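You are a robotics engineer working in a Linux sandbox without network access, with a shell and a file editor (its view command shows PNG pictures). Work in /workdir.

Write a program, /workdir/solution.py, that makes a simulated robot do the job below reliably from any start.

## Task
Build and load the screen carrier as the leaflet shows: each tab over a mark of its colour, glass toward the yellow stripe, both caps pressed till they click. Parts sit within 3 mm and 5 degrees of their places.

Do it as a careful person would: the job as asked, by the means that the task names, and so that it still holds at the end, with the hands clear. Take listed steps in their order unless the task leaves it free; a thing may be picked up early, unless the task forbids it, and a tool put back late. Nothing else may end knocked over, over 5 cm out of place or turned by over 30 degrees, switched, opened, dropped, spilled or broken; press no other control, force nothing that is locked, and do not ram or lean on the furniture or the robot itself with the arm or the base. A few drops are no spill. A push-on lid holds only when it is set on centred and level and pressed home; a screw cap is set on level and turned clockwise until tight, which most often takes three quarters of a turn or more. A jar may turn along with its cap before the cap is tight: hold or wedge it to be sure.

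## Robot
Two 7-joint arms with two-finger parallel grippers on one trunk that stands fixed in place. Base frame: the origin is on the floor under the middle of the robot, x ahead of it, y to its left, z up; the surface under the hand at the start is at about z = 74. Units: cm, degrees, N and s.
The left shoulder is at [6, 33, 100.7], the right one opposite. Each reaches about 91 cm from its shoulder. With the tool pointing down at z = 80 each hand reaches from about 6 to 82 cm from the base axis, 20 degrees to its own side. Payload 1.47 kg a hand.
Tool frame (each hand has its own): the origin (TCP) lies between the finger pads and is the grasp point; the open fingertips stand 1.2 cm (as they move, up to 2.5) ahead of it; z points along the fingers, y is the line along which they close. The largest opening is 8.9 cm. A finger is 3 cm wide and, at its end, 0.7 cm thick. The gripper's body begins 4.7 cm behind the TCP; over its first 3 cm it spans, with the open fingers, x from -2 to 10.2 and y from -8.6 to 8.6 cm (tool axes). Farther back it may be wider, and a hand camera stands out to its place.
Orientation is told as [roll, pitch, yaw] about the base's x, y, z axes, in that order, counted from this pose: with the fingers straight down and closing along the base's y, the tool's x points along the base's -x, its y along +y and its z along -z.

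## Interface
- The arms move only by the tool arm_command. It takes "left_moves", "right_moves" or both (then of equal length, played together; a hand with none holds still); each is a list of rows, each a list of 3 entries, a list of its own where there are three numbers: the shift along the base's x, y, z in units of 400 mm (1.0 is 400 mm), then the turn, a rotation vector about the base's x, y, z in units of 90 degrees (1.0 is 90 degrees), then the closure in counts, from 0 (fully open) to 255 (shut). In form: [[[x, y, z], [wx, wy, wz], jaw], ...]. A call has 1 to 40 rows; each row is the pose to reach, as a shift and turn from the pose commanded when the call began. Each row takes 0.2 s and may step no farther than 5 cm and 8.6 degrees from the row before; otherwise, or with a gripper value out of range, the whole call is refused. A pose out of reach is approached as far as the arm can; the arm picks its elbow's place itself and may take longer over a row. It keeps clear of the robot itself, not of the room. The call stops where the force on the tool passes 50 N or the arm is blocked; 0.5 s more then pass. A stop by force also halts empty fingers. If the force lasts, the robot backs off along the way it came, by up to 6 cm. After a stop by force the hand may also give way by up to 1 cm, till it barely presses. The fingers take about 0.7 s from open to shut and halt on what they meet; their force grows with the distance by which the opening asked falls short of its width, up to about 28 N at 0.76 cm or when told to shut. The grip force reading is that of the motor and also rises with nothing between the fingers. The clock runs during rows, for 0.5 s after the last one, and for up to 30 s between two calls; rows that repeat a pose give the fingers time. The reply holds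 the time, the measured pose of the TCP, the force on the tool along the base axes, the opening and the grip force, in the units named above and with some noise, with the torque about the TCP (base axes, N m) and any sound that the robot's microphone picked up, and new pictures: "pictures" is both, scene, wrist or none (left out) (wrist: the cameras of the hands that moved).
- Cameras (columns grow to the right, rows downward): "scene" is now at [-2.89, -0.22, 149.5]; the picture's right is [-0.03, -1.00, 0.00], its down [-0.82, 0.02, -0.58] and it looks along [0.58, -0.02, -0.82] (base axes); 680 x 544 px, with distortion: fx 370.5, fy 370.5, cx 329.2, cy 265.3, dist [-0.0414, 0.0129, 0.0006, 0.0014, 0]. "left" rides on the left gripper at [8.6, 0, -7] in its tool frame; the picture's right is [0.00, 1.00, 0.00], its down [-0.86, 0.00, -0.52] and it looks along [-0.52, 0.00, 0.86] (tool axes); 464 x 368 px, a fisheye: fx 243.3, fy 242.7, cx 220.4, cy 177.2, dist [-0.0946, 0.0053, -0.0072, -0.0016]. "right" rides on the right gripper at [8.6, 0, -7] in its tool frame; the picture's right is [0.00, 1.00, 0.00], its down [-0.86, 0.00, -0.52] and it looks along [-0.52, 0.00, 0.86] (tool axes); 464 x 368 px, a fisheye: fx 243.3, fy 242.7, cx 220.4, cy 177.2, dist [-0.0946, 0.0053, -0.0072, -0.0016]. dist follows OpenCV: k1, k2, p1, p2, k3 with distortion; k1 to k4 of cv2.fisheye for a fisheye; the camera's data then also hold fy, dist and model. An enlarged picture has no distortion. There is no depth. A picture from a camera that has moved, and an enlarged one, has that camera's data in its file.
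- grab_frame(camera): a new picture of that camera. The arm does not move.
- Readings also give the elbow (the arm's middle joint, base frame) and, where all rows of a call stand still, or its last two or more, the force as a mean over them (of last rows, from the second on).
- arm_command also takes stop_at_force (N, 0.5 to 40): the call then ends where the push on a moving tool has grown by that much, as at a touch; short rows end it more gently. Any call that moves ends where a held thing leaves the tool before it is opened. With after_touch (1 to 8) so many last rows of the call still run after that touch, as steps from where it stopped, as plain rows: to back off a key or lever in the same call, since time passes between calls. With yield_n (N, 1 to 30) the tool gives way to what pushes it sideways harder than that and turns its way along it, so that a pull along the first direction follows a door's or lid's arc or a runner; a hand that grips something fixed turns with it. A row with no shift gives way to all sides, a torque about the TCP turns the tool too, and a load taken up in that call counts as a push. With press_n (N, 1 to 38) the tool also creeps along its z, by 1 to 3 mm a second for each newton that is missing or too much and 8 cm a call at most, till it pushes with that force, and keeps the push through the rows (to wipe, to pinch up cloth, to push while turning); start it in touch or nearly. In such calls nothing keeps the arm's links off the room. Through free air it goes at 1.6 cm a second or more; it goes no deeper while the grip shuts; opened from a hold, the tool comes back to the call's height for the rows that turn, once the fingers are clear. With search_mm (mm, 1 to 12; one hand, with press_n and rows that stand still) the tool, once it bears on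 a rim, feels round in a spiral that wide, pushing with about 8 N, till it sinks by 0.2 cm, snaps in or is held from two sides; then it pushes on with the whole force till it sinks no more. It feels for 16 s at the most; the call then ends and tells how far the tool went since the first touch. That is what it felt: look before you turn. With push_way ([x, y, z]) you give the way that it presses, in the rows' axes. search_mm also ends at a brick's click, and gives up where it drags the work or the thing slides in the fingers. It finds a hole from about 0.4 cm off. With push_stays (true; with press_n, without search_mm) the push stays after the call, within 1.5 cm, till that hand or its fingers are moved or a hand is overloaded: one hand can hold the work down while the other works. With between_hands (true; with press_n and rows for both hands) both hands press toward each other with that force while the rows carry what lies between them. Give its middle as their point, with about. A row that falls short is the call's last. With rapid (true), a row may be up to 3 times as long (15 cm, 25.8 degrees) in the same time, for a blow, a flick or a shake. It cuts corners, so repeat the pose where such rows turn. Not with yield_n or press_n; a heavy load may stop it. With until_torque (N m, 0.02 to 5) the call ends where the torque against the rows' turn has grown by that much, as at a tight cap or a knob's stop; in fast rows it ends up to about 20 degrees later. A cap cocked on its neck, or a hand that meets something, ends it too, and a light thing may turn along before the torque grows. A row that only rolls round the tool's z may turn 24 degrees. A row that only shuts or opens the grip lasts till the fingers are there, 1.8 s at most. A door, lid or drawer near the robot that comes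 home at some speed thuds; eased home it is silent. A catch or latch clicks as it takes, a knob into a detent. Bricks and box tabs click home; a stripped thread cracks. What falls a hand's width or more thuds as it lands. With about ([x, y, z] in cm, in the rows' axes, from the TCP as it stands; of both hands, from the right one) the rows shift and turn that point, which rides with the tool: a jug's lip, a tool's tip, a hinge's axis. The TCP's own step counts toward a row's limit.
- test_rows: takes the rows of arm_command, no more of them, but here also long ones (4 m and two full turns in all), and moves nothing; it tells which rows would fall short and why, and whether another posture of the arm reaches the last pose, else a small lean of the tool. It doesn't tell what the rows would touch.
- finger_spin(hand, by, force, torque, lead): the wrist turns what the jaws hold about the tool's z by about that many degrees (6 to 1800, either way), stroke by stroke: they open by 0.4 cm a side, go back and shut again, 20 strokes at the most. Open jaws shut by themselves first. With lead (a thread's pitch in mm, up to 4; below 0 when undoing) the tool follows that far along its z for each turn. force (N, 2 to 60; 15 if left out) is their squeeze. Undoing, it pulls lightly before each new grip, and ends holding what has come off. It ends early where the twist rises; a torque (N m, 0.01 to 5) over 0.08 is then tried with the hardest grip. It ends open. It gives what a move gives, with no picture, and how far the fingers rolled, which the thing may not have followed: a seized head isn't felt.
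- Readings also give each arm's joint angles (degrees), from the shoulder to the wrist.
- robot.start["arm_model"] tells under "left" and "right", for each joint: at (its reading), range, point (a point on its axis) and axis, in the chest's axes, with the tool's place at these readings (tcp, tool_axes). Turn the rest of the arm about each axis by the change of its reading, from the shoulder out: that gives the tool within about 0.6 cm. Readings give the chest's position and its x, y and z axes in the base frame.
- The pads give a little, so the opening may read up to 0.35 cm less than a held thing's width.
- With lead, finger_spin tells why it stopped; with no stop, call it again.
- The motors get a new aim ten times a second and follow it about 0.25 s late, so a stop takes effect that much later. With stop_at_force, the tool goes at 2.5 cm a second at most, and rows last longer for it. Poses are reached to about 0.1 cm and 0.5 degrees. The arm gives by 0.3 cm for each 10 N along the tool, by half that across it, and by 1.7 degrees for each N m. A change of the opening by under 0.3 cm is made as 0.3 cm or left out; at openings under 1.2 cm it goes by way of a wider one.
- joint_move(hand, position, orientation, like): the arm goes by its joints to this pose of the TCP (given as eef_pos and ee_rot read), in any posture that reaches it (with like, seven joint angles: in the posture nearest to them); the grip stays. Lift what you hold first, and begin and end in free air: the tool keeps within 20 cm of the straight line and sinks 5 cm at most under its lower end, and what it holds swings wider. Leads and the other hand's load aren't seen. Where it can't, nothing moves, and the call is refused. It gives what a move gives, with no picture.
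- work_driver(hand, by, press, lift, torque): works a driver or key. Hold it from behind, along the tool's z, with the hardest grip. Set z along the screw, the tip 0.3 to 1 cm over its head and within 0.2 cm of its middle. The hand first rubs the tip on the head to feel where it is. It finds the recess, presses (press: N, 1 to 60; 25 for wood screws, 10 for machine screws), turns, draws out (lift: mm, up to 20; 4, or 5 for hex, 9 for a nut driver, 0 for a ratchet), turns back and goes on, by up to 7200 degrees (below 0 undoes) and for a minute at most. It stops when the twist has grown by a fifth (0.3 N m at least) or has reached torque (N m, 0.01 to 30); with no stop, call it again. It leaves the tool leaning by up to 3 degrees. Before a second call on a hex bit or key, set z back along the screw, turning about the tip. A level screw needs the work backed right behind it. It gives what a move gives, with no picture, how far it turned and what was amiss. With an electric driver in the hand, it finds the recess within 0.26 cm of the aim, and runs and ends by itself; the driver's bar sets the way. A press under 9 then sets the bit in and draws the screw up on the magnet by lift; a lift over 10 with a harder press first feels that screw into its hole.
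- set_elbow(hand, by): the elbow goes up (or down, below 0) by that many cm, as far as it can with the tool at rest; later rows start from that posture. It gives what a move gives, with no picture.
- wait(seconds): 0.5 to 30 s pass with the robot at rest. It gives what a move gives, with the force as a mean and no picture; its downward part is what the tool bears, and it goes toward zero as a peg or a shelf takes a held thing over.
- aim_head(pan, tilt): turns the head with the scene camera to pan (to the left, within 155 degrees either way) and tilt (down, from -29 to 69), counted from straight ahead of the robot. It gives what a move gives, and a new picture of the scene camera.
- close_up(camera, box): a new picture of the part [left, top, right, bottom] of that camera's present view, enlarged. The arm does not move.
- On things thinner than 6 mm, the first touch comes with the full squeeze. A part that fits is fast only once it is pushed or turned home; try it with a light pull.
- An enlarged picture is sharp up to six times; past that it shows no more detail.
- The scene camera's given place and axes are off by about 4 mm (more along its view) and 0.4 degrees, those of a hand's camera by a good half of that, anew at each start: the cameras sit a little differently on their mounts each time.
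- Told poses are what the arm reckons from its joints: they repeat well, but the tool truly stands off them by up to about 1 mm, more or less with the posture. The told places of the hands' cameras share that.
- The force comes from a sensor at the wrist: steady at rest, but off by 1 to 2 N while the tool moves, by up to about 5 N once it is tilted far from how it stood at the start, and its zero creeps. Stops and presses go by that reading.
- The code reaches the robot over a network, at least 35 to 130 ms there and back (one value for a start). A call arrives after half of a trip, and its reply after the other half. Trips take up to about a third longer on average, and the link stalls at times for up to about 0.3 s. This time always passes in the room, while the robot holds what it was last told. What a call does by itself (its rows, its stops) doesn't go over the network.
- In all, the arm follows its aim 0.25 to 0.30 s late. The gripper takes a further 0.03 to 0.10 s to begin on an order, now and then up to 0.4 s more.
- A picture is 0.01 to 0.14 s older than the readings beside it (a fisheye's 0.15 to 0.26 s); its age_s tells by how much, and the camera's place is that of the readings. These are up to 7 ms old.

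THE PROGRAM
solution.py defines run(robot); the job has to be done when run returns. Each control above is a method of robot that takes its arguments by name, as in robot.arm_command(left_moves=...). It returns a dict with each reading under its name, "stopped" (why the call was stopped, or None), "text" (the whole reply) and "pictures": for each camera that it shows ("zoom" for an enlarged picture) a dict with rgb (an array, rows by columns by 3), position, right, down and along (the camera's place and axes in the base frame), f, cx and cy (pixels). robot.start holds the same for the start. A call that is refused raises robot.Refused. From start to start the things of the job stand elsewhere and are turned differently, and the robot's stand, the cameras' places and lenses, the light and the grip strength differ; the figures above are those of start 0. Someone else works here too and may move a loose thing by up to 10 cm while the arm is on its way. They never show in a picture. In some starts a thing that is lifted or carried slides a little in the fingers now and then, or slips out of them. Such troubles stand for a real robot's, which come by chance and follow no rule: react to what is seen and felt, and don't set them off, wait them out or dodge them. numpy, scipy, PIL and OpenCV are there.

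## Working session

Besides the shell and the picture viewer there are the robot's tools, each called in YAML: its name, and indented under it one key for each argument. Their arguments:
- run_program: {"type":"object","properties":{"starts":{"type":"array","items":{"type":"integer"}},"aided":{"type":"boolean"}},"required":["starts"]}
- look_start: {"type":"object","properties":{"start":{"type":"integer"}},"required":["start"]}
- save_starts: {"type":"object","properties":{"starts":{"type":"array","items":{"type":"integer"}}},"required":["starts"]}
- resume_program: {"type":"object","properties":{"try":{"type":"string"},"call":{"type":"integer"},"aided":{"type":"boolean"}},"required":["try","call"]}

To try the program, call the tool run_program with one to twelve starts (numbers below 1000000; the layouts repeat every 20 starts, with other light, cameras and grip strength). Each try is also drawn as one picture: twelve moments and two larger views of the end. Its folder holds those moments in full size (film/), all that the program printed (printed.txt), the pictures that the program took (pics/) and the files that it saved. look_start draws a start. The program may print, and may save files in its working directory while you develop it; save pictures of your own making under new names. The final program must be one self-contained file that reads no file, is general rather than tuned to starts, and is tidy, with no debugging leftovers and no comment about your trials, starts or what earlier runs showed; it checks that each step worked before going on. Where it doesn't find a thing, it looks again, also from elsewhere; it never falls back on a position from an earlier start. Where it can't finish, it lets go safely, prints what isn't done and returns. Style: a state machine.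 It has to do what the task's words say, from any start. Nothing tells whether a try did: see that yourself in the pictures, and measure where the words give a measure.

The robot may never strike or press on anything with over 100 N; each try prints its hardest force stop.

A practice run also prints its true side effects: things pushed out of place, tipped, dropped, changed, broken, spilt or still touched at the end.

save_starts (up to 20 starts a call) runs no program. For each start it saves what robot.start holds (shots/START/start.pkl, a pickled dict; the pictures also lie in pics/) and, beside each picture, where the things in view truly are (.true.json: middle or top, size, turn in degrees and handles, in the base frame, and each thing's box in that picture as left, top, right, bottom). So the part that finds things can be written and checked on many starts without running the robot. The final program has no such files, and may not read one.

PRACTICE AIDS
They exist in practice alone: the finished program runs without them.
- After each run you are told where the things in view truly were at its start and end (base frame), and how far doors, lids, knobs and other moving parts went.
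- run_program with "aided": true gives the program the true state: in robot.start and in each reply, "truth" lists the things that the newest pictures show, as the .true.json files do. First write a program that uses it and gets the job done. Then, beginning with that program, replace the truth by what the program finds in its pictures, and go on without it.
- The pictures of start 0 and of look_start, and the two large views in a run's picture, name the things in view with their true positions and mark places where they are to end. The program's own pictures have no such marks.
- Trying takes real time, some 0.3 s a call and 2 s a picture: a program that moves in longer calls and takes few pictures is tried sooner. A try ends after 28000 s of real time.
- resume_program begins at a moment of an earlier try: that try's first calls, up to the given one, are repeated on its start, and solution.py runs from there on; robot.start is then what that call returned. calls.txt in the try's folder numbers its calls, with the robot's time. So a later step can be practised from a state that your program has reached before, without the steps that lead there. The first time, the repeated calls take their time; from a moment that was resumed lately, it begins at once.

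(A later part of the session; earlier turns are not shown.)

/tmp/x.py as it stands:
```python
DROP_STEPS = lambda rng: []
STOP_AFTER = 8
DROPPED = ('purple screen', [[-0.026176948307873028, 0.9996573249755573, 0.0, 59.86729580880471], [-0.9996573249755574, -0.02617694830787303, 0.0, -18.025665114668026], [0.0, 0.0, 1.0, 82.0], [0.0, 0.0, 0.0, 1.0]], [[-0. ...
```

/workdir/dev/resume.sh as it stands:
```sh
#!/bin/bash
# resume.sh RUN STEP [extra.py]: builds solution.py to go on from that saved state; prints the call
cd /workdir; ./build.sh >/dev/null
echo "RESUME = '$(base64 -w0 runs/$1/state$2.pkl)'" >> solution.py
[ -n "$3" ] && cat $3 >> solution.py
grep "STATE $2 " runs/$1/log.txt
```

```bash
cd /workdir && cat src/f_fallen.py && cat src/d_arm.py
```

```text
# ---------------------------------------------------------------- finding a part that has fallen

ANY_WAY = (0.5, 0.5, 0.5, 3.0, 3.0, 6.0)


def telling(skin):
    """The skin with its areas weighted: a small patch of a strong colour tells more than a dull face."""
    skin = skin.copy()
    for tint in np.unique(skin[:, 7]):
        own = skin[:, 7] == tint
        skin[own, 6] *= (1.0 if tint < len(HUES) else 0.35) / np.sqrt(skin[own, 6].sum())
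    return skin


def thinned(skin, count, random):
    picks = random.choice(len(skin), count, p=skin[:, 6] / skin[:, 6].sum())
    return np.c_[skin[picks, :6], np.full(count, skin[:, 6].sum() / count), skin[picks, 7]]


def hot_spots(clues, tint, near, reach):
    """The points in space that several pictures show in this colour though nothing known is there."""
    axes = [np.arange(near[k] - reach, near[k] + reach, 0.6) for k in (0, 1)] + [np.arange(0.2, 15, 0.6) + TABLE]
    grid = np.stack(np.meshgrid(*axes), -1).reshape(-1, 3)
    votes = sum(each.gain(grid, tint) for each in clues)
    return grid[votes > max(0.7, 0.6 * votes.max())]


def about(pivots, turns):
    return stacked(turns, pivots - (turns @ pivots[..., None])[..., 0])


def agreement(clues, kind, poses, count, strictness, random):
    """How well the pictures bear out each pose, judged by so many samples of the part's skin and edges."""
    patches, edges = thinned(telling(kind.skin), count, random), random.choice(kind.contour, count)
    return sum(each.colours(poses, patches, strictness) + 0.03 * len(kind.contour) * each.lines(poses, edges)
               for each in clues)


def candidates(clues, kind, expected, reach, random):
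    """Poses that explain the new colours in the pictures, found by trial and improvement."""
    skin, quarter_turns = kind.skin, Rotation.create_group("O").as_matrix()
    marks = skin[skin[:, 7] == skin[-1, 7], :3]
    poses = list(expected)
    for tint in {skin[-1, 7], skin[:, 7].min()}:
        spots = hot_spots(clues, int(tint), expected[0][:3, 3], reach)
        if len(spots):
            tumbles = Rotation.from_euler("xyz", random.normal(0, (100, 30, 35), (8000, 3)), degrees=True)
            turns = expected[0][:3, :3] @ tumbles.as_matrix()
            points = random.choice(skin[skin[:, 7] == tint, :3], len(turns))
            seeds = stacked(turns, random.choice(spots, len(turns)) - (turns @ points[..., None])[..., 0])
            poses += list(seeds[np.argsort(-agreement(clues, kind, seeds, 60, 0.2, random))[:40 if tint == skin[-1, 7] else 15]])
    for progress in np.linspace(0.0, 1.0, 24):
        count = 1500 // len(poses)
        sizes = 0.1 ** progress * random.uniform(0.0, 1.0, (len(poses) * count, 1))
        sizes[::count] = 0.0
        turns = Rotation.from_rotvec(random.normal(0, (30, 15, 15), (len(sizes), 3)) * sizes, degrees=True)
        moves = about(random.choice(marks, len(sizes)), turns.as_matrix())
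        moves[:, :3, 3] += random.normal(0, 1.0, (len(sizes), 3)) * sizes
        moves[1::count] = about(marks.mean(axis=0), random.choice(quarter_turns, len(poses)))
        trials = np.repeat(poses, count, axis=0) @ moves
        scores = agreement(clues, kind, trials, int(100 + 150 * progress), 0.2 + 0.5 * progress, random)
        scores, trials = scores.reshape(-1, count), trials.reshape(-1, count, 4, 4)
        poses, scores = trials[np.arange(len(poses)), scores.argmax(axis=1)], scores.max(axis=1)
        poses = distinct(poses[np.argsort(-scores)], kind, 0.8)[:int(60 - 50 * progress)]
    return poses


def mismatch(kind, one, other):
    """How far a part's corners lie apart between two poses, at the most."""
    return norm(corners_of([(one, *kind.boxes[0])]) - corners_of([(other, *kind.boxes[0])])).max()


def distinct(poses, kind, apart):
    kept = []
    for pose in poses:
        if all(mismatch(kind, pose, other) > apart for other in kept):
            kept.append(pose)
    return kept


def flipped(kind, pose):
    """The poses in which a part fills the same room."""
    middle = frame(z=-kind.size[2] / 2)
    return [pose @ middle @ frame(0, 0, 0, *turn) @ inverse(middle) for turn in np.eye(4, 3, -1) * 180]


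def merit_of(sight):
    return (sight.support - 0.4) * sight.visible / 25


def turn_between(one, other):
    return np.degrees(Rotation.from_matrix(one[:3, :3].T @ other[:3, :3]).magnitude())


def see_body(pictures, kind, guess, freedom):
    """Fits all of a part's edges, first loosely and then closely."""
    for reach in (0.6, 0.3):
        hidden = [picture.behind(boxes_of([Part(kind, guess)])) for picture in pictures]
        sight = fit(hidden, kind.contour, guess, 2 * reach * np.array(freedom), reach)
        guess = sight.pose
    return sight


def locate(pictures, kind, expected, things, random, reach=24.0):
    """The likeliest fit of a part that is none of the known things, or None.

    expected holds poses that it may have, the one in which it was last seen first.
    """
    clues = [Clues(picture, blocks_of(things)) for picture in pictures]
    pictures = [picture.behind(boxes_of(things)) for picture in pictures]

    def likeliest(guesses):
        sights = [see_body(pictures, kind, guess, ANY_WAY) for guess in guesses]
        twins = [pose for thing in things if thing.kind.size == kind.size for pose in flipped(kind, thing.pose)]
        sights = [sight for sight in sights if all(mismatch(kind, sight.pose, twin) > 1.2 for twin in twins)]
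        return max(sights, default=None, key=lambda sight: (
            merit_of(sight) - turn_between(sight.pose, expected[0]) / 150
            + sum(each.colours(sight.pose[None], telling(kind.skin), 0.5)[0] for each in clues)))

    sight = likeliest(candidates(clues, kind, expected, reach, random) + expected)
    return likeliest(flipped(kind, sight.pose)) if sight and not kind.is_screen else sight


def spot(picture, kind, expected, things, random):
    """Roughly where a picture of the whole table shows the part, or else where it was last seen."""
    if kind is CAP:
        known = [thing.pose for thing in things if thing.kind is kind]
        poses = search_table(picture.behind(boxes_of(things)), kind, 0.55)
        return next((pose for pose in poses if is_new(pose, known)), expected[0])
    sight = locate([picture], kind, expected, things, random, 60.0)
    return sight.pose if sight else expected[0]


def laid_flat(kind, pose):
    """A part that lies on its side within its own thickness is taken to lie quite so."""
    _, width, height = kind.size
    lean = (np.degrees(np.arctan2(pose[2, 2], pose[2, 1])) + 90.0) % 180.0 - 90.0
    middle = frame(z=-height / 2)
    return pose @ middle @ frame(roll=lean) @ inverse(middle) if abs(np.radians(lean)) * height < width < height else pose


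def stands_free(part, things):
    """Whether a part stands upright on the table, with room round it."""
    upright = part.pose[2, 2] > 0.9 and abs(part.pose[2, 3] - TABLE - part.kind.rest) < 0.6
    return upright and not overlap(boxes_of([part]), boxes_of(each for each in things if each.kind is not GROUND), 3.0)


def pinched(kind, held, span):
    """The pose nearest to this one in the tool's frame at which fingers that close on the span hold the part."""
    middle = frame(z=-kind.size[2] / 2)
    centre = held @ middle
    across = centre[:3, 1 if span == kind.size[1] else 2]
    turn = Rotation.align_vectors([(0.0, np.sign(across[1]), 0.0)], [across])[0].as_matrix()
    centre = about(np.array([0.0, 0.0, 1.0]), turn[None])[0] @ centre
    centre[1, 3] = 0.0
    return centre @ inverse(middle)


def see_in_hand(picture, load, tool, span, things):
    """The fit, in the tool's frame, of a part that may have slid and turned between the fingers; for each flip."""
    kind, hand = load.kind, hand_boxes(tool, span)
    clues = Clues(picture, blocks_of(things) + [(pose, "black", low, high) for pose, low, high in hand])
    shifts = np.array(list(itertools.product(np.arange(-2.4, 2.5, 0.4), np.arange(-2.4, 2.5, 0.4), range(-30, 31, 3))))
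    slides = np.array([frame(x, 0.0, z + 1.5, pitch=pitch) @ frame(z=-1.5) for x, z, pitch in shifts])
    random = np.random.default_rng(0)
    best = slides[agreement([clues], kind, tool @ slides @ load.pose, 200, 0.7, random).argmax()] @ load.pose
    sights = []
    for pose in flipped(kind, best)[:4 if kind in (PANEL, RAIL) else 1]:
        for reach in (0.6, 0.3):
            hidden = picture.behind(hand + boxes_of([Part(kind, pose)], tool))
            sight = fit([hidden], moved_edges(kind.contour, pose), tool, (0.5, 0.05, 0.5, 0.3, 3.0, 0.3), reach)
            sight.pose = pose = inverse(tool) @ sight.pose @ pose
        sights.append(sight)
    return sights


# ---------------------------------------------------------------- arms

SHOULDERS = {"left": np.array([6.0, 33.0, 100.7]), "right": np.array([6.0, -33.0, 100.7])}
UPPER_ARM, FOREARM, FOREARM_BEND = 29.77, 35.11, np.radians(12.75)
WRIST_BACK, WRIST_ASIDE = 24.7, 7.6
STRETCH = 64.2
IMPOSSIBLE = 100.0
FULL_OPENING, SHUT = 8.89, 255
FINGERTIP = 2.5
CAMERA = np.array([8.6, 0.0, -7.0])
CLEAR_HEIGHT = TABLE + 12.6


def posture(hand, tools):
    """With the elbow up: shoulder-to-wrist distance, wrist bend, and wrist roll (0 to 360)."""
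    reach, along, across = tools[..., :3, 3] - SHOULDERS[hand], tools[..., :3, 2], tools[..., :3, 0]
    forearm = unit(reach * (1, 1, 0))
    for _ in range(4):
        aside = unit(forearm - along * dot(forearm, along)[..., None])
        span = reach - WRIST_BACK * along - WRIST_ASIDE * aside
        stretch = norm(span)
        cosine = (stretch ** 2 + FOREARM ** 2 - UPPER_ARM ** 2) / (2 * stretch * FOREARM)
        slope = (np.arcsin(span[..., 2] / stretch) - np.arccos(np.clip(cosine, -1, 1)) - FOREARM_BEND)[..., None]
        forearm = np.cos(slope) * unit(span * (1, 1, 0)) + np.sin(slope) * (0, 0, 1)
    bend = np.degrees(np.arccos(np.clip(dot(forearm, along), -1, 1)))
    roll = np.degrees(np.arctan2(dot(np.cross(aside, across), along), -dot(aside, across))) % 360.0
    return stretch, bend, roll


def strain(hand, tools):
    """How awkward tool poses are for the arm; IMPOSSIBLE or more if it can't take them."""
    stretch, bend, roll = posture(hand, tools)
    room = np.minimum(roll, 360.0 - roll)
    beyond = np.maximum(0.0, np.max([stretch - STRETCH, (18.0 - bend) / 5, (12.0 - room) / 5], axis=0))
    return (np.maximum(0.0, stretch - 63.0) + np.maximum(0.0, 30.0 - bend) / 6
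            + (np.maximum(0.0, 45.0 - room) / 18) ** 2 + IMPOSSIBLE * (beyond + (beyond > 0)))


def within_reach(hand, tool, limit=STRETCH):
    """The pose, drawn level toward the shoulder until the arm reaches it."""
    for _ in range(8):
        excess = posture(hand, tool)[0] - limit
        if excess <= 0:
            break
        tool = shifted(tool, unit((SHOULDERS[hand] - tool[:3, 3]) * (1, 1, 0)) * (excess + 0.02))
    return tool


def fingertip(opening):
    """How far the fingertips stand ahead of the tool point."""
    return np.interp(opening, (2.4, 6.8, FULL_OPENING), (FINGERTIP, 1.9, 1.2))


def finger_boxes(tools, opening):
    """The two fingers, at one or many poses and openings."""
    boxes = []
    for side in (-1, 1):
        tips = tools.copy()
        tips[..., :3, 3] += (tools[..., :3, 1].T * side * opening / 2 + tools[..., :3, 2].T * fingertip(opening)).T
        boxes += [(tips, *box(0.0, side * thickness / 2, low, high, 3.0, thickness))
                  for thickness, low, high in ((0.9, -0.6, -0.3), (1.55, -2.0, -0.6), (2.6, -5.5, -2.0))]
    return boxes


def hand_boxes(tools, opening):
    """Wrist, body, camera, linkage and fingers."""
    return [(tools, *box(0.0, 0.0, -28.0, -14.0, 10.0, 10.0)), (tools, *box(0.0, 0.0, -14.0, -6.5, 8.5, 11.0)),
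            (tools, *box(7.7, 0.0, -10.0, -4.7, 7.0, 6.0)), (tools, *box(0.0, 0.0, -8.0, -4.0, 4.0, 15.0)),
            *finger_boxes(tools, opening)]


def gripper_boxes(opening):
    """What the gripper hides from its own camera, as boxes in the tool's frame."""
    half, tip = opening / 2, fingertip(opening)
    boxes = [box(0.0, 0.0, -8.0, -4.6, 8.8, 13.0)]
    for side in (-1, 1):
        boxes += [box(0.0, side * (half + 0.8), tip - 4.3, tip + 0.25, 3.5, 1.75),
                  box(0.0, side * (0.8 * half + 1.5), -5.0, tip - 3.6, 4.0, 0.4 * half + 2.8),
                  box(0.0, side * 5.0, -5.0, -3.3, 4.0, 7.2)]
    return boxes


def steps(way, pace):
    return [pose for start, end in zip(way, way[1:]) for pose in glide(start, end, pace)]


class Arm:
    """One arm with its gripper and camera. It keeps track of the pose that was last commanded."""

    def __init__(self, link, hand):
        self.link, self.hand = link, hand
        self.jaw = 0
        self.aim = self.pose
        self.load = None    # the part that it holds, with its pose in the tool's frame
        self.camera_correction = np.eye(4)

    def look(self):
        data = self.link.call("grab_frame", camera=self.hand)["pictures"][self.hand]
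        return Picture(data, self.camera_correction).behind([(self.pose, *each) for each in gripper_boxes(self.opening)])

    def reading(self, name):
        return self.link.readings[f"{self.hand}_{name}"]

    @property
    def pose(self):
        roll, pitch, yaw = self.reading("ee_rot")
        return frame(*self.reading("eef_pos"), yaw, pitch, roll) @ DOWN

    @property
    def opening(self):
        return self.reading("opening")

    @property
    def force(self):
        return np.array(self.reading("wrist_force"))

    @property
    def twisted(self):
        """Whether the shoulder has turned so far that it will soon be at its end."""
        return max(np.abs(self.reading("joint angles"))[[0, 2]]) > 140.0

    @property
    def roll(self):
        """Of the wrist, from 0 to 360."""
        return 180.0 + self.reading("joint angles")[6] * np.sign(SHOULDERS[self.hand][1])

    def play(self, poses, **options):
        """Sends the poses as rows. Returns why the arm stopped, or None."""
        while poses:
            rows = []
            for tool in poses[:40]:
                turn = Rotation.from_matrix(tool[:3, :3] @ self.aim[:3, :3].T).as_rotvec(degrees=True)
                if np.linalg.norm(turn) > 170.0:
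                    break
                shift = tool[:3, 3] - self.aim[:3, 3]
                rows.append([(shift / 40.0).tolist(), (turn / 90.0).tolist(), self.jaw])
            way, poses = [self.aim, *poses[:len(rows)]], poses[len(rows):]
            reply = self.link.call("arm_command", **{f"{self.hand}_moves": rows}, **options)
            self.aim, stopped = way[-1], reply["stopped"]
            if not stopped and "out of reach" in reply["text"] and not self.is_at(self.aim):
                stopped = "out of reach"
            if stopped and "row's line" in stopped:
                start, end = min(zip(way, way[1:]), key=lambda row: self.error(row[1])[0])
                line = unit((end - start)[:3, 3])
                self.aim = shifted(end, line * ((self.pose - end)[:3, 3] @ line))
            elif stopped or "press_n" in options:
                self.aim = self.pose
            if stopped and "left the tool" in stopped and self.load:
                raise Dropped
            if stopped:
                return stopped
        return None

    def set_jaw(self, opening):
        self.jaw = int(round(SHUT * (1 - min(opening, FULL_OPENING) / FULL_OPENING)))

    def grip(self, opening, by=(0.0, 0.0, 0.0)):
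        """Sets the opening (0 squeezes), with a small shift of the tool if asked."""
        self.set_jaw(opening)
        self.play([shifted(self.aim, by)] * 2)

    def pinches(self, span, slack=0.16):
        """Whether the fingers have stopped on something of that width."""
        return -0.24 - 0.03 * span < self.opening - span < slack

    def move(self, *waypoints, pace=3.0, rest=1, **options):
        poses = steps([self.aim, *waypoints], pace)
        return self.play(poses + poses[-1:] * rest, **options)

    def feel(self, *waypoints, force, pace=0.5):
        """Moves slowly through the poses. Tells whether it met that force on the way."""
        return self.move(*waypoints, pace=pace, rest=0, stop_at_force=force) is not None

    def error(self, tool):
        """Distance and angle from the measured pose to this one."""
        turn = Rotation.from_matrix(tool[:3, :3] @ self.pose[:3, :3].T).magnitude()
        return np.linalg.norm(tool[:3, 3] - self.pose[:3, 3]), np.degrees(turn)

    def is_at(self, tool):
        apart, angle = self.error(tool)
        return apart < 0.5 and angle < 2.0

    def settle(self, tool):
        """Trims the pose in free air. Moves go by steps of 0.1 cm and 0.5 degrees, so less is left."""
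        shift = (tool - self.pose)[:3, 3]
        turn = Rotation.from_matrix(tool[:3, :3] @ self.pose[:3, :3].T).as_rotvec(degrees=True)
        shift, turn = shift * (np.abs(shift) > 0.07), turn * (np.abs(turn) > 0.35)
        if shift.any() or turn.any():
            trimmed = shifted(self.aim, shift)
            trimmed[:3, :3] = Rotation.from_rotvec(turn, degrees=True).as_matrix() @ trimmed[:3, :3]
            self.move(trimmed, rest=0)
        self.aim = tool

    def lifted(self, tool, clear, limit=STRETCH):
        """The pose, raised till the hand and its load are over that height, and within reach."""
        boxes = hand_boxes(tool, 0.0) + (boxes_of([self.load], tool) if self.load else [])
        return within_reach(self.hand, raised(tool, max(0.0, clear - corners_of(boxes)[:, 2].min())), limit)

    def route(self, tool, clear):
        """Up, across and down to the pose, with the wrist rolling the way that it has room for."""
        up, over = self.lifted(self.aim, clear), self.lifted(tool, clear)
        rolls = np.unwrap([self.roll, *posture(self.hand, np.array(glide(up, over, 3.0)))[2]], period=360.0)
        across = [self.lifted(pose, clear, STRETCH + 0.3) for pose in glide(up, over, 3.0, rolls[-1] // 360)]
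        return glide(self.aim, up, 3.0) + steps([up, *across], 4.5) + glide(over, tool, 3.0)

    def travel(self, tool, opening=None, clear=CLEAR_HEIGHT):
        """Goes to the pose, over everything on the table."""
        if opening is not None:
            self.set_jaw(opening)
        if abs(self.reading("joint angles")[2]) > 40.0 and not self.load:
            self.link.call("set_elbow", hand=self.hand, by=20.0)
        for attempt in range(3):
            near = distance(tool, self.pose) < 1.5 and self.error(tool)[1] < 5.0
            poses = glide(self.aim, tool, 3.0) if near else self.route(tool, clear + 3.0 * attempt)
            stopped = self.play(poses + poses[-1:] * 2)
            if self.is_at(tool) and (attempt or not self.twisted):
                return
            self.aim = self.pose
            if self.twisted or attempt and stopped == "out of reach":
                self.unwind(self.lifted(tool, clear + 8.0))
        raise Trouble(f"the {self.hand} arm does not get to where it is needed")

    def unwind(self, tool):
        """Takes a fresh posture at this pose, going by the joints."""
        self.move(within_reach(self.hand, raised(self.aim, max(0.0, tool[2, 3] - self.aim[2, 3]))))
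        x, y, z, yaw, pitch, roll = unframe(tool @ DOWN).tolist()
        side = 1.0 if self.hand == "left" else -1.0
        _, bend, wrist = posture(self.hand, tool)
        like = [-side * bearing(tool[:3, 3] - SHOULDERS[self.hand]), 20.0, 0.0, 100.0, 0.0, bend,
                side * (wrist - 180.0)]
        try:
            self.link.call("joint_move", hand=self.hand, position=[x, y, z],
                           orientation=[roll, pitch, yaw], like=[float(v) for v in like])
        except self.link.robot.Refused:
            pass
        self.aim = self.pose

    def park(self, clear=CLEAR_HEIGHT):
        side = np.sign(SHOULDERS[self.hand][1])
        place = frame(36.0, 57.0 * side, 102.0, 180.0 + 40.0 * side) @ DOWN
        if distance(self.pose, place) > 1.0:
            self.travel(self.lifted(place, clear), clear=clear)


class Link:
    """The connection to the robot, with its newest readings and the sounds that it has heard."""

    def __init__(self, robot):
        self.robot = robot
        self.readings = dict(robot.start)
        self.sounds = []

    def call(self, control, **arguments):
        reply = getattr(self.robot, control)(**arguments)
        self.readings.update(reply)
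        self.sounds += re.findall(r"\w+", " ".join(re.findall(r"heard:(.*)", reply["text"])))
        return reply
```

```bash
cd /workdir && cat dev/salv.sh dev/tally.sh dev/redrop.py && bash dev/salv.sh 037_start64 6 60 | cut -c1-230
```

```text
#!/bin/bash
# salv.sh RUN STEP [lines]: the salvage attempts of that step
awk -v s="step $2\$" '/^[a-z_]+ /{on=($0~s); st=$1} on&&(/locate|      grip|in hand|      pass|      hand[0-9]|      shove/||(st~/salvage|push_free|stand_cap/&&/^    #/&&(!/ J\[/||/stop_at/)))' /workdir/runs/$1/log.txt | sed 's/ M \[[^]]*\]//; s/{.stop_at_force.: \([0-9.]*\)}/saf\1/; s/(\(left\|right\) hand)//; s/force changed.*/STOP/; s/-0\.00/0/g; s/0\.00/0/g; s/ t[0-9]* / /; s/J\[[^]]*\]//; s/  */ /g' | cut -c1-160 | head -${3:-24}
#!/bin/bash
# tally.sh RUNPREFIX: one line a start
for d in /workdir/runs/$1*; do echo -n "$(basename $d | sed s/start//): "; awk '
/^STATE/{printf "|%s", $2} /INJECT/{printf " I"} /left the tool/{printf " DROP"} /^recover/{printf " r"} /^salvage/{printf " s"} /^inspect/{printf " i"} /^hand_over/{printf " H"} /^push_free/{printf " P"} /^(right_cap|stand_cap)/{printf " U"}
/^survey/{printf " sv"} /^find_base/{if (NR>5) printf " fb"} /STUCK/{printf " x"} /      grip /{printf "%s", $3} /fingers miss/{printf " miss"} /not where/{printf " nw"} /slides in/{printf " sl"} /not click/{printf " nc"} /^GIVE/{printf " %s", $0} /^finish/{printf " DONE"}' $d/log.txt | sed 's/\(|[0-9]*\)\(|[0-9]*\)*\(|[0-9]*\)/\3/g'; echo; done
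# redrop.py RUN CASE: builds solution.py to go on right after the drop before that case
import sys,re,pickle,subprocess
r,c=sys.argv[1:3]; d=pickle.load(open(f'/workdir/runs/{r}/case{c}.pkl','rb')); step=len(d['built'])
n=None; last=None
for l in open(f'/workdir/runs/{r}/log.txt'):
    m=re.match(r'\s+#(\d+)',l)
    if m: last=int(m[1])
    if l.startswith('recover'): n=last
    if f'locate case{c} ' in l: break
st=pickle.load
import io
class U(pickle.Unpickler):
    def persistent_load(s,p): return p
loose=U(open(f'/workdir/runs/{r}/state{step}.pkl','rb')).load()['bench']['loose']
import numpy as np
own=max((p for p in loose if p[1]==d['part'][0]),key=lambda p:min([np.linalg.norm((p[2]-q)[:2,3]) for k,q in d['loose'] if k==p[1]],default=0))
open('/tmp/x.py','w').write(f"DROP_STEPS = lambda rng: []\nSTOP_AFTER = {step+1}\nDROPPED = {(d['part'][0],own[2].tolist(),d['last_seen'].tolist(),n)}\n")
subprocess.run(['bash','/workdir/dev/resume.sh',r,str(step),'/tmp/x.py'],stdout=subprocess.DEVNULL); print('call',n)
 locate case1 sup 0.80 of 506 at [62.2 -23.0 76.1 13.4 1.3 75.5] truth [-0.17 0.10 -0.15] tilt 77 own 75
 grip right c86.5 span 0.3 ov 8.1 tip [-7.4 -0.1 -3.7] dir [0.9 -0.4 -0.3] at [52.20 -22.30 76.49] [0.8 0.4 -0.5]
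 shove right c12.5 [71.8 -17.7 77.8 -76.6 15.0 0.0] [-9 -2 0]
 #181 r n12 [71.75 -17.62 77.31] [-0.3 14.9 -76.6] F [0.6 0.6 0.0] o 0.0 saf3.5 
 #182 r n34 [62.06 -19.96 77.35] [-0.2 14.9 -76.7] F [0.5 0.4 -0.4] o 0.0 saf2.0 
 #183 r n9 [62.03 -19.97 80.40] [-0.2 15.0 -76.7] F [0.5 0.2 0.0] o 0.0 saf9.0 
 locate case2 sup 0.84 of 295 at [61.1 -22.9 74.2 12.6 0.4 95.7] truth [-0.16 -0.36 -0.15] tilt 90 own 96
 grip right c80.7 span 7.4 ov 5.0 tip [6.9 -0.5 -3.7] dir [0.3 -1.0 -0.0] at [66.50 -18.13 76.39] [0.2 0.1 -1.0]
 shove right c33.8 [70.9 -18.2 77.1 102.6 15.0 0.0] [-9 -2 0]
 #196 r n1 [71.03 -18.14 81.13] [-0.2 15.0 102.5] F [0.4 0.2 -0.2] o 0.0 
 #197 r n12 [71.02 -18.12 76.78] [-0.2 14.9 102.5] F [0.7 0.2 1.2] o 0.0 saf3.5 
 #198 r n34 [70.89 -18.12 76.79] [0.0 14.9 102.5] F [-0.2 -0.3 0.4] o 0.0 saf2.0 row 3 : STOP
 #199 r n9 [70.92 -18.19 79.66] [-0.1 15.0 102.5] F [0.7 0.1 -0.3] o 0.0 saf9.0 
 locate case3 sup 0.87 of 405 at [61.1 -22.9 74.1 12.8 -1.1 87.8] truth [-0.15 0.12 -0.19] tilt 90 own 88
 grip right c129.4 span 7.4 ov 11.2 tip [6.9 -0.5 -3.7] dir [0.3 -1.0 -0.0] at [66.39 -17.95 76.00] [0.3 0.1 -1.0]
 shove right c29.0 [70.1 -18.3 76.9 102.8 15.0 0.0] [-9 -2 0]
 #212 r n12 [70.15 -18.34 76.80] [0.0 14.7 102.5] F [0.1 -0.3 0.1] o 0.0 saf3.5 row 12 : STOP
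 #213 r n1 [70.14 -18.34 76.92] [0.0 14.7 102.5] F [0.0 -0.3 -0.3] o 0.0 
 #214 r n34 [68.57 -18.63 76.94] [0.0 14.7 102.5] F [0.1 0.0 0.0] o 0.0 saf2.0 row 8 : STOP
 #215 r n9 [68.66 -18.63 79.91] [0.0 14.7 102.5] F [0.5 -0.6 -0.5] o 0.0 saf9.0 
 locate case4 sup 0.88 of 391 at [60.3 -23.0 74.2 13.4 0.0 87.6] truth [-0.24 0.07 -0.11] tilt 90 own 88
 grip right c152.5 span 7.4 ov 12.4 tip [-3.3 -0.9 -3.7] dir [0.0 -1.0 -0.0] at [56.21 -20.13 75.60] [0.0 -0.0 -1.0]
 shove right c38.8 [69.6 -19.6 76.9 -76.6 15.0 -0.0] [-9 -1 0]
 #226 r n1 [69.63 -19.58 80.90] [-0.2 14.7 -76.9] F [0.4 0.6 0.0] o 0.0 
 #227 r n12 [69.68 -19.55 76.67] [-0.2 14.7 -76.9] F [0.2 0.3 0.3] o 0.0 saf3.5 row 12 : STOP
 #228 r n1 [69.66 -19.53 76.82] [-0.2 14.7 -76.9] F [0.4 0.3 -0.5] o 0.0 
 #229 r n34 [68.31 -19.70 76.84] [-0.2 14.7 -76.9] F [0.3 0.7 0.1] o 0.0 saf2.0 row 6 : STOP
 #230 r n9 [68.31 -19.73 79.83] [-0.2 14.7 -76.9] F [0.3 0.3 -0.1] o 0.0 saf9.0 
 locate case5 sup 0.76 of 359 at [60.2 -23.1 74.2 13.4 0.1 88.4] truth [-0.18 0 -0.16] tilt 90 own 88
 grip right c135.2 span 7.4 ov 10.4 tip [-3.3 -0.9 -3.7] dir [0.0 -1.0 -0.0] at [56.08 -20.26 75.69] [-0.0 -0.0 -1.0]
 shove right c34.6 [69.1 -18.4 76.9 103.4 15.0 0.0] [-9 -2 0]
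 #242 r n1 [69.13 -18.43 80.88] [-0.1 14.8 103.2] F [0.3 -0.1 0.1] o 0.0 
 #243 r n12 [69.15 -18.35 76.81] [-0.1 14.8 103.2] F [-0.3 -0.5 0.7] o 0.0 saf3.5 row 12 : STOP
 #244 r n1 [69.17 -18.37 76.90] [-0.1 14.8 103.2] F [0.1 -0.2 -0.1] o 0.0 
 #245 r n34 [68.03 -18.68 76.93] [-0.1 14.8 103.2] F [0.3 0.0 -0.2] o 0.0 saf2.0 row 6 : STOP
 #246 r n9 [68.08 -18.62 79.95] [-0.1 14.8 103.2] F [0.1 0.0 -0.4] o 0.0 saf9.0 
 locate case6 sup 0.89 of 418 at [60.1 -23.1 74.2 13.5 -0.2 87.8] truth [-0.15 0.06 -0.16] tilt 90 own 88
 grip right c141.9 span 7.4 ov 10.7 tip [-3.3 -0.9 -3.7] dir [0.0 -1.0 -0.0] at [55.94 -20.28 75.61] [0.0 0.0 -1.0]
 shove right c32.8 [69.0 -18.4 76.8 103.5 15.0 0.0] [-9 -2 0]
 #257 r n12 [69.04 -18.37 76.80] [-0.1 14.9 103.5] F [-0.3 -0.2 0.9] o 0.0 saf3.5 row 12 : STOP
 #258 r n1 [69.05 -18.38 76.88] [-0.1 14.9 103.5] F [0.5 0.2 0.0] o 0.0 
 #259 r n34 [67.90 -18.72 76.88] [-0.1 14.9 103.5] F [0.2 0.0 0.0] o 0.0 saf2.0 row 6 : STOP
 #260 r n9 [67.87 -18.70 79.79] [-0.1 14.9 103.4] F [0.2 0.2 -0.2] o 0.0 saf9.0 
 locate case7 sup 0.85 of 377 at [60.0 -23.1 74.1 13.6 0.2 87.7] truth [-0.27 0.08 -0.18] tilt 90 own 88
 grip right c143.8 span 7.4 ov 10.9 tip [-3.3 -0.9 -3.7] dir [0.0 -1.0 -0.0] at [55.87 -20.27 75.60] [-0.0 -0.0 -1.0]
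 shove right c33.5 [69.7 -18.2 76.8 103.6 15.0 0.0] [-9 -2 0]
 #273 r n12 [69.70 -18.19 76.77] [-0.1 14.9 103.3] F [-0.1 0.1 0.7] o 0.0 saf3.5 row 12 : STOP
 #274 r n1 [69.72 -18.19 76.88] [-0.2 14.9 103.3] F [0.2 0.0 0.1] o 0.0 
 #275 r n34 [67.74 -18.66 76.86] [-0.1 14.9 103.3] F [0.4 -0.1 0.0] o 0.0 saf2.0 row 9 : STOP
 #276 r n9 [67.74 -18.63 79.87] [-0.2 14.8 103.3] F [0.3 0.1 -0.1] o 0.0 saf9.0 
 locate case8 sup 0.64 of 480 at [59.7 -23.0 74.3 14.3 -2.1 101.3] truth [-0.20 -0.78 0.08] tilt 90 own 101
 grip right c45.1 span 7.4 ov 2.5 tip [6.7 -0.9 -3.7] dir [0.0 -1.0 -0.0] at [65.31 -18.18 76.84] [-0.0 0.2 -1.0]
 shove right c14.9 [49.0 -20.8 77.9 -75.7 15.0 0.0] [9 2 0]
 #289 r n12 [49.03 -20.86 77.47] [0.1 14.9 -75.9] F [0.2 0.6 0.1] o 0.0 saf3.5 
 #290 r n34 [58.79 -18.40 77.52] [0.0 14.9 -75.8] F [0.4 0.3 0.2] o 0.0 saf2.0 
 #291 r n9 [58.77 -18.36 80.54] [0.1 14.9 -75.8] F [0.1 0.4 -0.3] o 0.0 saf9.0 
 locate case9 sup 0.88 of 424 at [59.7 -23.2 74.2 13.7 -0.7 87.7] truth [-0.14 0.07 -0.14] tilt 90 own 88
 grip right c132.0 span 7.4 ov 12.3 tip [6.7 -0.9 -3.7] dir [0.0 -1.0 -0.0] at [65.28 -17.99 75.69] [0.0 0.0 -1.0]
 shove right c28.1 [68.6 -18.4 76.9 103.7 15.0 -0.0] [-9 -2 0]
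 #303 r n12 [68.64 -18.38 76.85] [-0.1 14.9 103.5] F [-0.3 -0.5 0.7] o 0.0 saf3.5 row 12 : STOP
```

```bash
cd /workdir && cat dev/show.py | head -40; export OMP_NUM_THREADS=1 OPENBLAS_NUM_THREADS=1; python dev/show.py 037_start64:3 && ls view | head
```

```text
# show.py run:case ... : two views of each case
import sys; sys.path.insert(0,'/workdir/dev')
from firsts import *
ims=[]
for a in sys.argv[1:]:
    r,c=a.split(':'); d=load(f'/workdir/runs/{r}/case{c}.pkl')
    for k in (None,len(d['pictures'])-2):
        im=draw(d,k,330); cv2.putText(im,a.replace('start',''),(4,16),0,.55,(255,0,255),2); ims.append(im)
grid(ims,4)
a.png
b.png
b2.png
cal.pkl
e_plan_old.py
mont0.png
mont1.png
truth.txt
```

View /workdir/view/a.png

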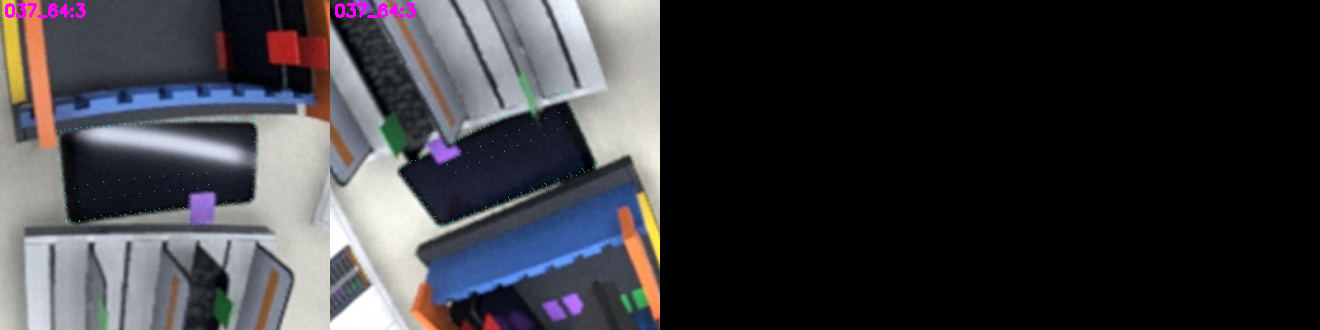

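```bash
cd /workdir && cat src/f_bench.py
```

```text
# ---------------------------------------------------------------- what is where

LEVEL = (0.5, 0.5, 0.0, 3.0, 0.0, 0.0)
FROM_AFAR = (1.0, 1.0, 1.0, 3.0, 0.3, 0.3)
TABLE_MIDDLE, TABLE_REACH = np.array([62.0, 0.0, TABLE]), (38.0, 68.0)
SURE = 0.5


def look_for(picture, patches, edges, guess, reach, turns, freedom=LEVEL, cell=0.2, least=0.35):
    """Searches round the guess by colour, then fits the edges. Returns None if they don't agree."""
    for _, pose in search(picture, patches, guess[:3, 3], reach, heading(guess) + np.array(turns), cell, least=least):
        sight = fit([picture], edges, pose, freedom, 3 * cell)
        if sight.support > SURE:
            return sight
    return None


def search_table(picture, kind, least):
    """The poses in which parts of this kind seem to stand waiting."""
    return [pose for _, pose in search(picture, kind.patches, TABLE_MIDDLE + (0, 0, kind.rest), TABLE_REACH, kind.headings,
                                       min(0.3, kind.size[0] / 11), 6, (kind.size[0], 2.5), least)]


def is_new(pose, known):
    return all(distance(pose, each) > 2.0 for each in known)


def see_load(picture, kind, tool, held):
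    """The part's pose in the tool's frame, for it may have slid down or turned between the fingers."""
    if kind.is_screen or kind is CAP:
        return held
    pinch = inverse(held) @ frame(z=1.5)
    guesses = [tool @ held @ pinch @ frame(pitch=pitch) @ inverse(pinch) @ frame(z=-slid)
               for slid in (0.0, 0.6, 1.2) for pitch in (0.0, -4.0, 4.0) if slid or not pitch]
    sights = [fit([picture], kind.edges, guess, (0.2, 0.05, 0.4, 0.3, 3.0, 0.0), 0.3) for guess in guesses]
    best = max(sights, key=lambda sight: sight.support + 0.1 * (sight is sights[0]))
    return inverse(tool) @ best.pose if best.support > SURE else held


class Bench:
    """What is known of the things on the table, and how pictures bring it up to date."""

    def __init__(self):
        self.todo, self.built, self.loose = leaflet_steps(), [], []
        self.base = self.holder = self.rack = self.leaflet = None
        self.vacant = []    # parts that a closer look did not bear out

    def carrier(self):
        return [Part(BASE, np.eye(4)), *self.built]

    @property
    def panels_lean(self):
        """They do so in their grooves till a rail holds them."""
        return not any(part.kind is RAIL for part in self.built)

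    def screens(self):
        return [part for part in self.loose if part.kind.is_screen]

    def standing_screens(self):
        """Those in the holder and those in the carrier."""
        return self.screens() + [Part(part.kind, self.base @ part.pose) for part in self.built if part.kind.is_screen]

    def missing(self, kind):
        return sum(step.kind is kind for step in self.todo) - sum(part.kind is kind for part in self.loose)

    def fixtures(self):
        known = ((HOLDER, self.holder), (RACK, self.rack), (LEAFLET, self.leaflet))
        return ([Part(part.kind, self.base @ part.pose) for part in self.carrier()]
                + [Part(kind, pose) for kind, pose in known if pose is not None])

    def obstacles(self):
        return boxes_of(self.fixtures())

    def surroundings(self, part):
        """Everything that is known, but for this part."""
        return [Part(GROUND, np.eye(4)), *self.fixtures(), *(each for each in self.loose if each is not part)]

    def goal(self, seat):
        return Goal(seat.kind, self.base @ seat.pose, boxes_of(self.carrier(), self.base))

    def fill(self, seat, part):
        self.loose.remove(part)
        self.todo.remove(seat)
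        self.built.append(seat)

    def forget(self, part):
        self.loose.remove(part)
        self.vacant.append(part)

    def find_base(self, picture, guess, reach, turns, cell=0.4):
        frame_parts = [part for part in self.carrier() if part.kind in (BASE, PANEL, RAIL)]
        for _, pose in search(picture, patches_of(frame_parts), guess[:3, 3], reach,
                              heading(guess) + np.array(turns), cell, least=0.2):
            return self.follow_base(picture, pose) or self.follow_base(picture, pose, FROM_AFAR)
        return False

    def follow_base(self, picture, guess, freedom=LEVEL):
        """Refines the carrier's pose from a picture that shows it close to the guess."""
        rigid = [part for part in self.carrier() if part.kind in (BASE, PANEL, RAIL)]
        rigid = rigid[:1] if self.panels_lean else rigid
        sight = fit([picture.behind(boxes_of(self.built, guess))], edges_of(rigid), guess, freedom, 0.5)
        if sight.support > SURE:
            self.base = levelled(sight.pose, TABLE)
        return sight.support > SURE

    def place_holder(self, pose):
        for screen in self.screens():
            screen.pose = pose @ inverse(self.holder) @ screen.pose
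        self.holder = pose

    def stock(self):
        return [Part(screen.kind, inverse(self.holder) @ screen.pose) for screen in self.screens()]

    def find_holder(self, picture):
        rim = [each for each in HOLDER.patches if each[0] == "table"]
        patches = HOLDER.patches if self.holder is None else rim + patches_of(self.stock())
        for _, pose in search(picture, patches, TABLE_MIDDLE, TABLE_REACH, np.arange(0, 360, 2), 0.3, 4, (8, 8), 0.1):
            if distance(pose, self.base) > 16:
                self.holder = pose
                self.loose = [part for part in self.loose if not part.kind.is_screen]
                self.loose += [Part(part.kind, pose @ part.pose) for part in screens_in_holder(picture, pose)]
                return

    def take_stock(self, picture):
        """Looks for those things whose places are not known."""
        picture = picture.behind(boxes_of(self.built, self.base))
        if self.leaflet is None:
            for _, pose in search(picture, LEAFLET.patches, (self.base[0, 3] + 28, 0.0, TABLE), (16, 30),
                                  np.arange(-30, 31, 2), 0.4, least=0.55):
                self.leaflet = pose @ frame(x=-1.5) @ LEAFLET_LEAN
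        if any(self.missing(kind) for kind in SCREENS.values()):
            self.find_holder(picture)
        for kind in filter(self.missing, (PANEL, RAIL, BAR, CAP)):
            for pose in search_table(picture, kind, kind.least):
                known = [part.pose for part in self.loose + self.vacant if part.kind is kind]
                if self.missing(kind) > 0 and is_new(pose, known):
                    self.loose.append(Part(kind, pose))
        racked = [part.pose for part in self.loose if part.kind in (PANEL, RAIL)]
        if self.rack is None and len(racked) == 4:
            self.rack = frame(*np.mean(racked, axis=0)[:2, 3], TABLE, heading(racked[-1]))

    def follow_part(self, picture, part):
        """Refines a loose part's pose from close by. Tells whether it is still there."""
        kind = part.kind
        turns, leeway = ([0], 0.0) if kind is CAP else (range(-14, 15), 2.0)
        sights = [look_for(picture, kind.patches, kind.edges, part.pose @ frame(yaw=turn), 3.2, turns,
                           (0.5, 0.5, 0, leeway, 0, 0), 0.1, 0.6) for turn in (0, 180)[:1 + (kind is PANEL)]]
        if any(sights):
            part.pose = max(filter(None, sights), key=lambda sight: sight.support).pose
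        return any(sights)

    def follow_screen(self, picture, screen):
        """Refines the poses of the holder and of a screen in it.

        Returns how far the screen's top leans off its slot, or None if they are not there.
        """
        stock = self.stock()
        yaw = heading(along_lines(picture, raised(self.holder, 5.0), 16.0, 21.0, np.arange(-5, 5.1, 0.25)))
        for _, pose in search(picture, patches_of(stock), self.holder[:3, 3], 1.4, [yaw], 0.1):
            holder = fit([picture.behind(boxes_of(stock, pose))], edges_of([Part(HOLDER, np.eye(4)), *stock]),
                         pose, (0.5, 0.5, 0, 0, 0, 0), 0.6)
            if holder.support > SURE / 2:
                self.place_holder(holder.pose)
                tab = fit([picture], screen.kind.edges, screen.pose, (0.3, 0.6, 0, 0, 0, 0), 0.7)
                if tab.support > SURE:
                    along, across, _ = (inverse(screen.pose) @ tab.pose)[:3, 3]
                    screen.pose = screen.pose @ frame(x=along)
                    return 0.85 * across * screen.pose[:3, 1]
        return None

    def see_panel(self, picture, seat):
        """The best fit of a panel that stands in its groove and may lean."""
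        return max((fit([picture], PANEL.edges, self.base @ seat.pose @ frame(y=lean), (0.15, 0.3, 0, 0.3, 0, 0), 0.25)
                    for lean in (0.0, 0.3, 0.6)), key=lambda sight: sight.support * sight.visible)

    def sits(self, picture, seat):
        """Whether the picture shows the part down in its seat."""
        self.follow_base(picture.behind(boxes_of([seat], self.base)), self.base)
        picture, target = picture.behind(boxes_of(self.built, self.base)), self.base @ seat.pose
        if seat.kind is PANEL:
            target = self.see_panel(picture, seat).pose
        sight = fit([picture], seat.kind.edges, target, (0.2, 0.1, 0.3, 0.3, 1.0, 0.0), 0.4)
        _, _, height, _, pitch, _ = unframe(inverse(target) @ sight.pose)
        return sight.support > SURE and abs(height) < 0.65 and abs(pitch) < 2.5

    def is_seated(self, pose, seat):
        """Whether a part in this pose is in its seat."""
        kind, play = seat.kind, 0.5 + 0.4 * (seat.kind is PANEL)
        ends = np.array([(-0.5, 0.0, 0.0), (0.5, 0.0, 0.0)]) * kind.size[0]
        offsets = [inverse(self.base @ seat.pose) @ pose @ frame(yaw=turn) for turn in kind.turns]
        return any(norm(carry(offset, ends) - ends).max() < play and offset[2, 2] > 0.98 for offset in offsets)

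    def way_in(self, picture, seat):
        """The poses by which a part goes from above its seat into it, as the picture shows the carrier."""
        kind, target = seat.kind, self.base @ seat.pose
        if kind is RAIL and self.panels_lean:
            front, back = ((self.see_panel(picture, panel).pose - self.base @ panel.pose)[:3, 3] @ target[:3, 0]
                           for panel in sorted(self.built[:2], key=lambda panel: -panel.pose[1, 3]))
            return rail_way(target, *np.clip((0.85 * front, 1.15 * back), -0.52, 0.52))
        if kind is PANEL:
            return panel_way(target)
        if kind.is_screen:
            return screen_way(target, kind)
        if kind in (BAR, CAP):
            hidden = picture.behind(boxes_of(self.built, self.base))
            far, near = (fit([hidden], RAIL.edges, self.base @ rail.pose, (0.1, 0.1, 0, 0.3, 0, 0), 0.3).pose[:3, 3]
                         for rail in self.built[2:4])
            place = (far + near) / 2 + (far - near) * seat.pose[0, 3] / (2 * PIN_SPACING)
            target = frame(*place[:2], target[2, 3], bearing(far - near))
        return [raised(target, kind.entry + HOVER), target]
```

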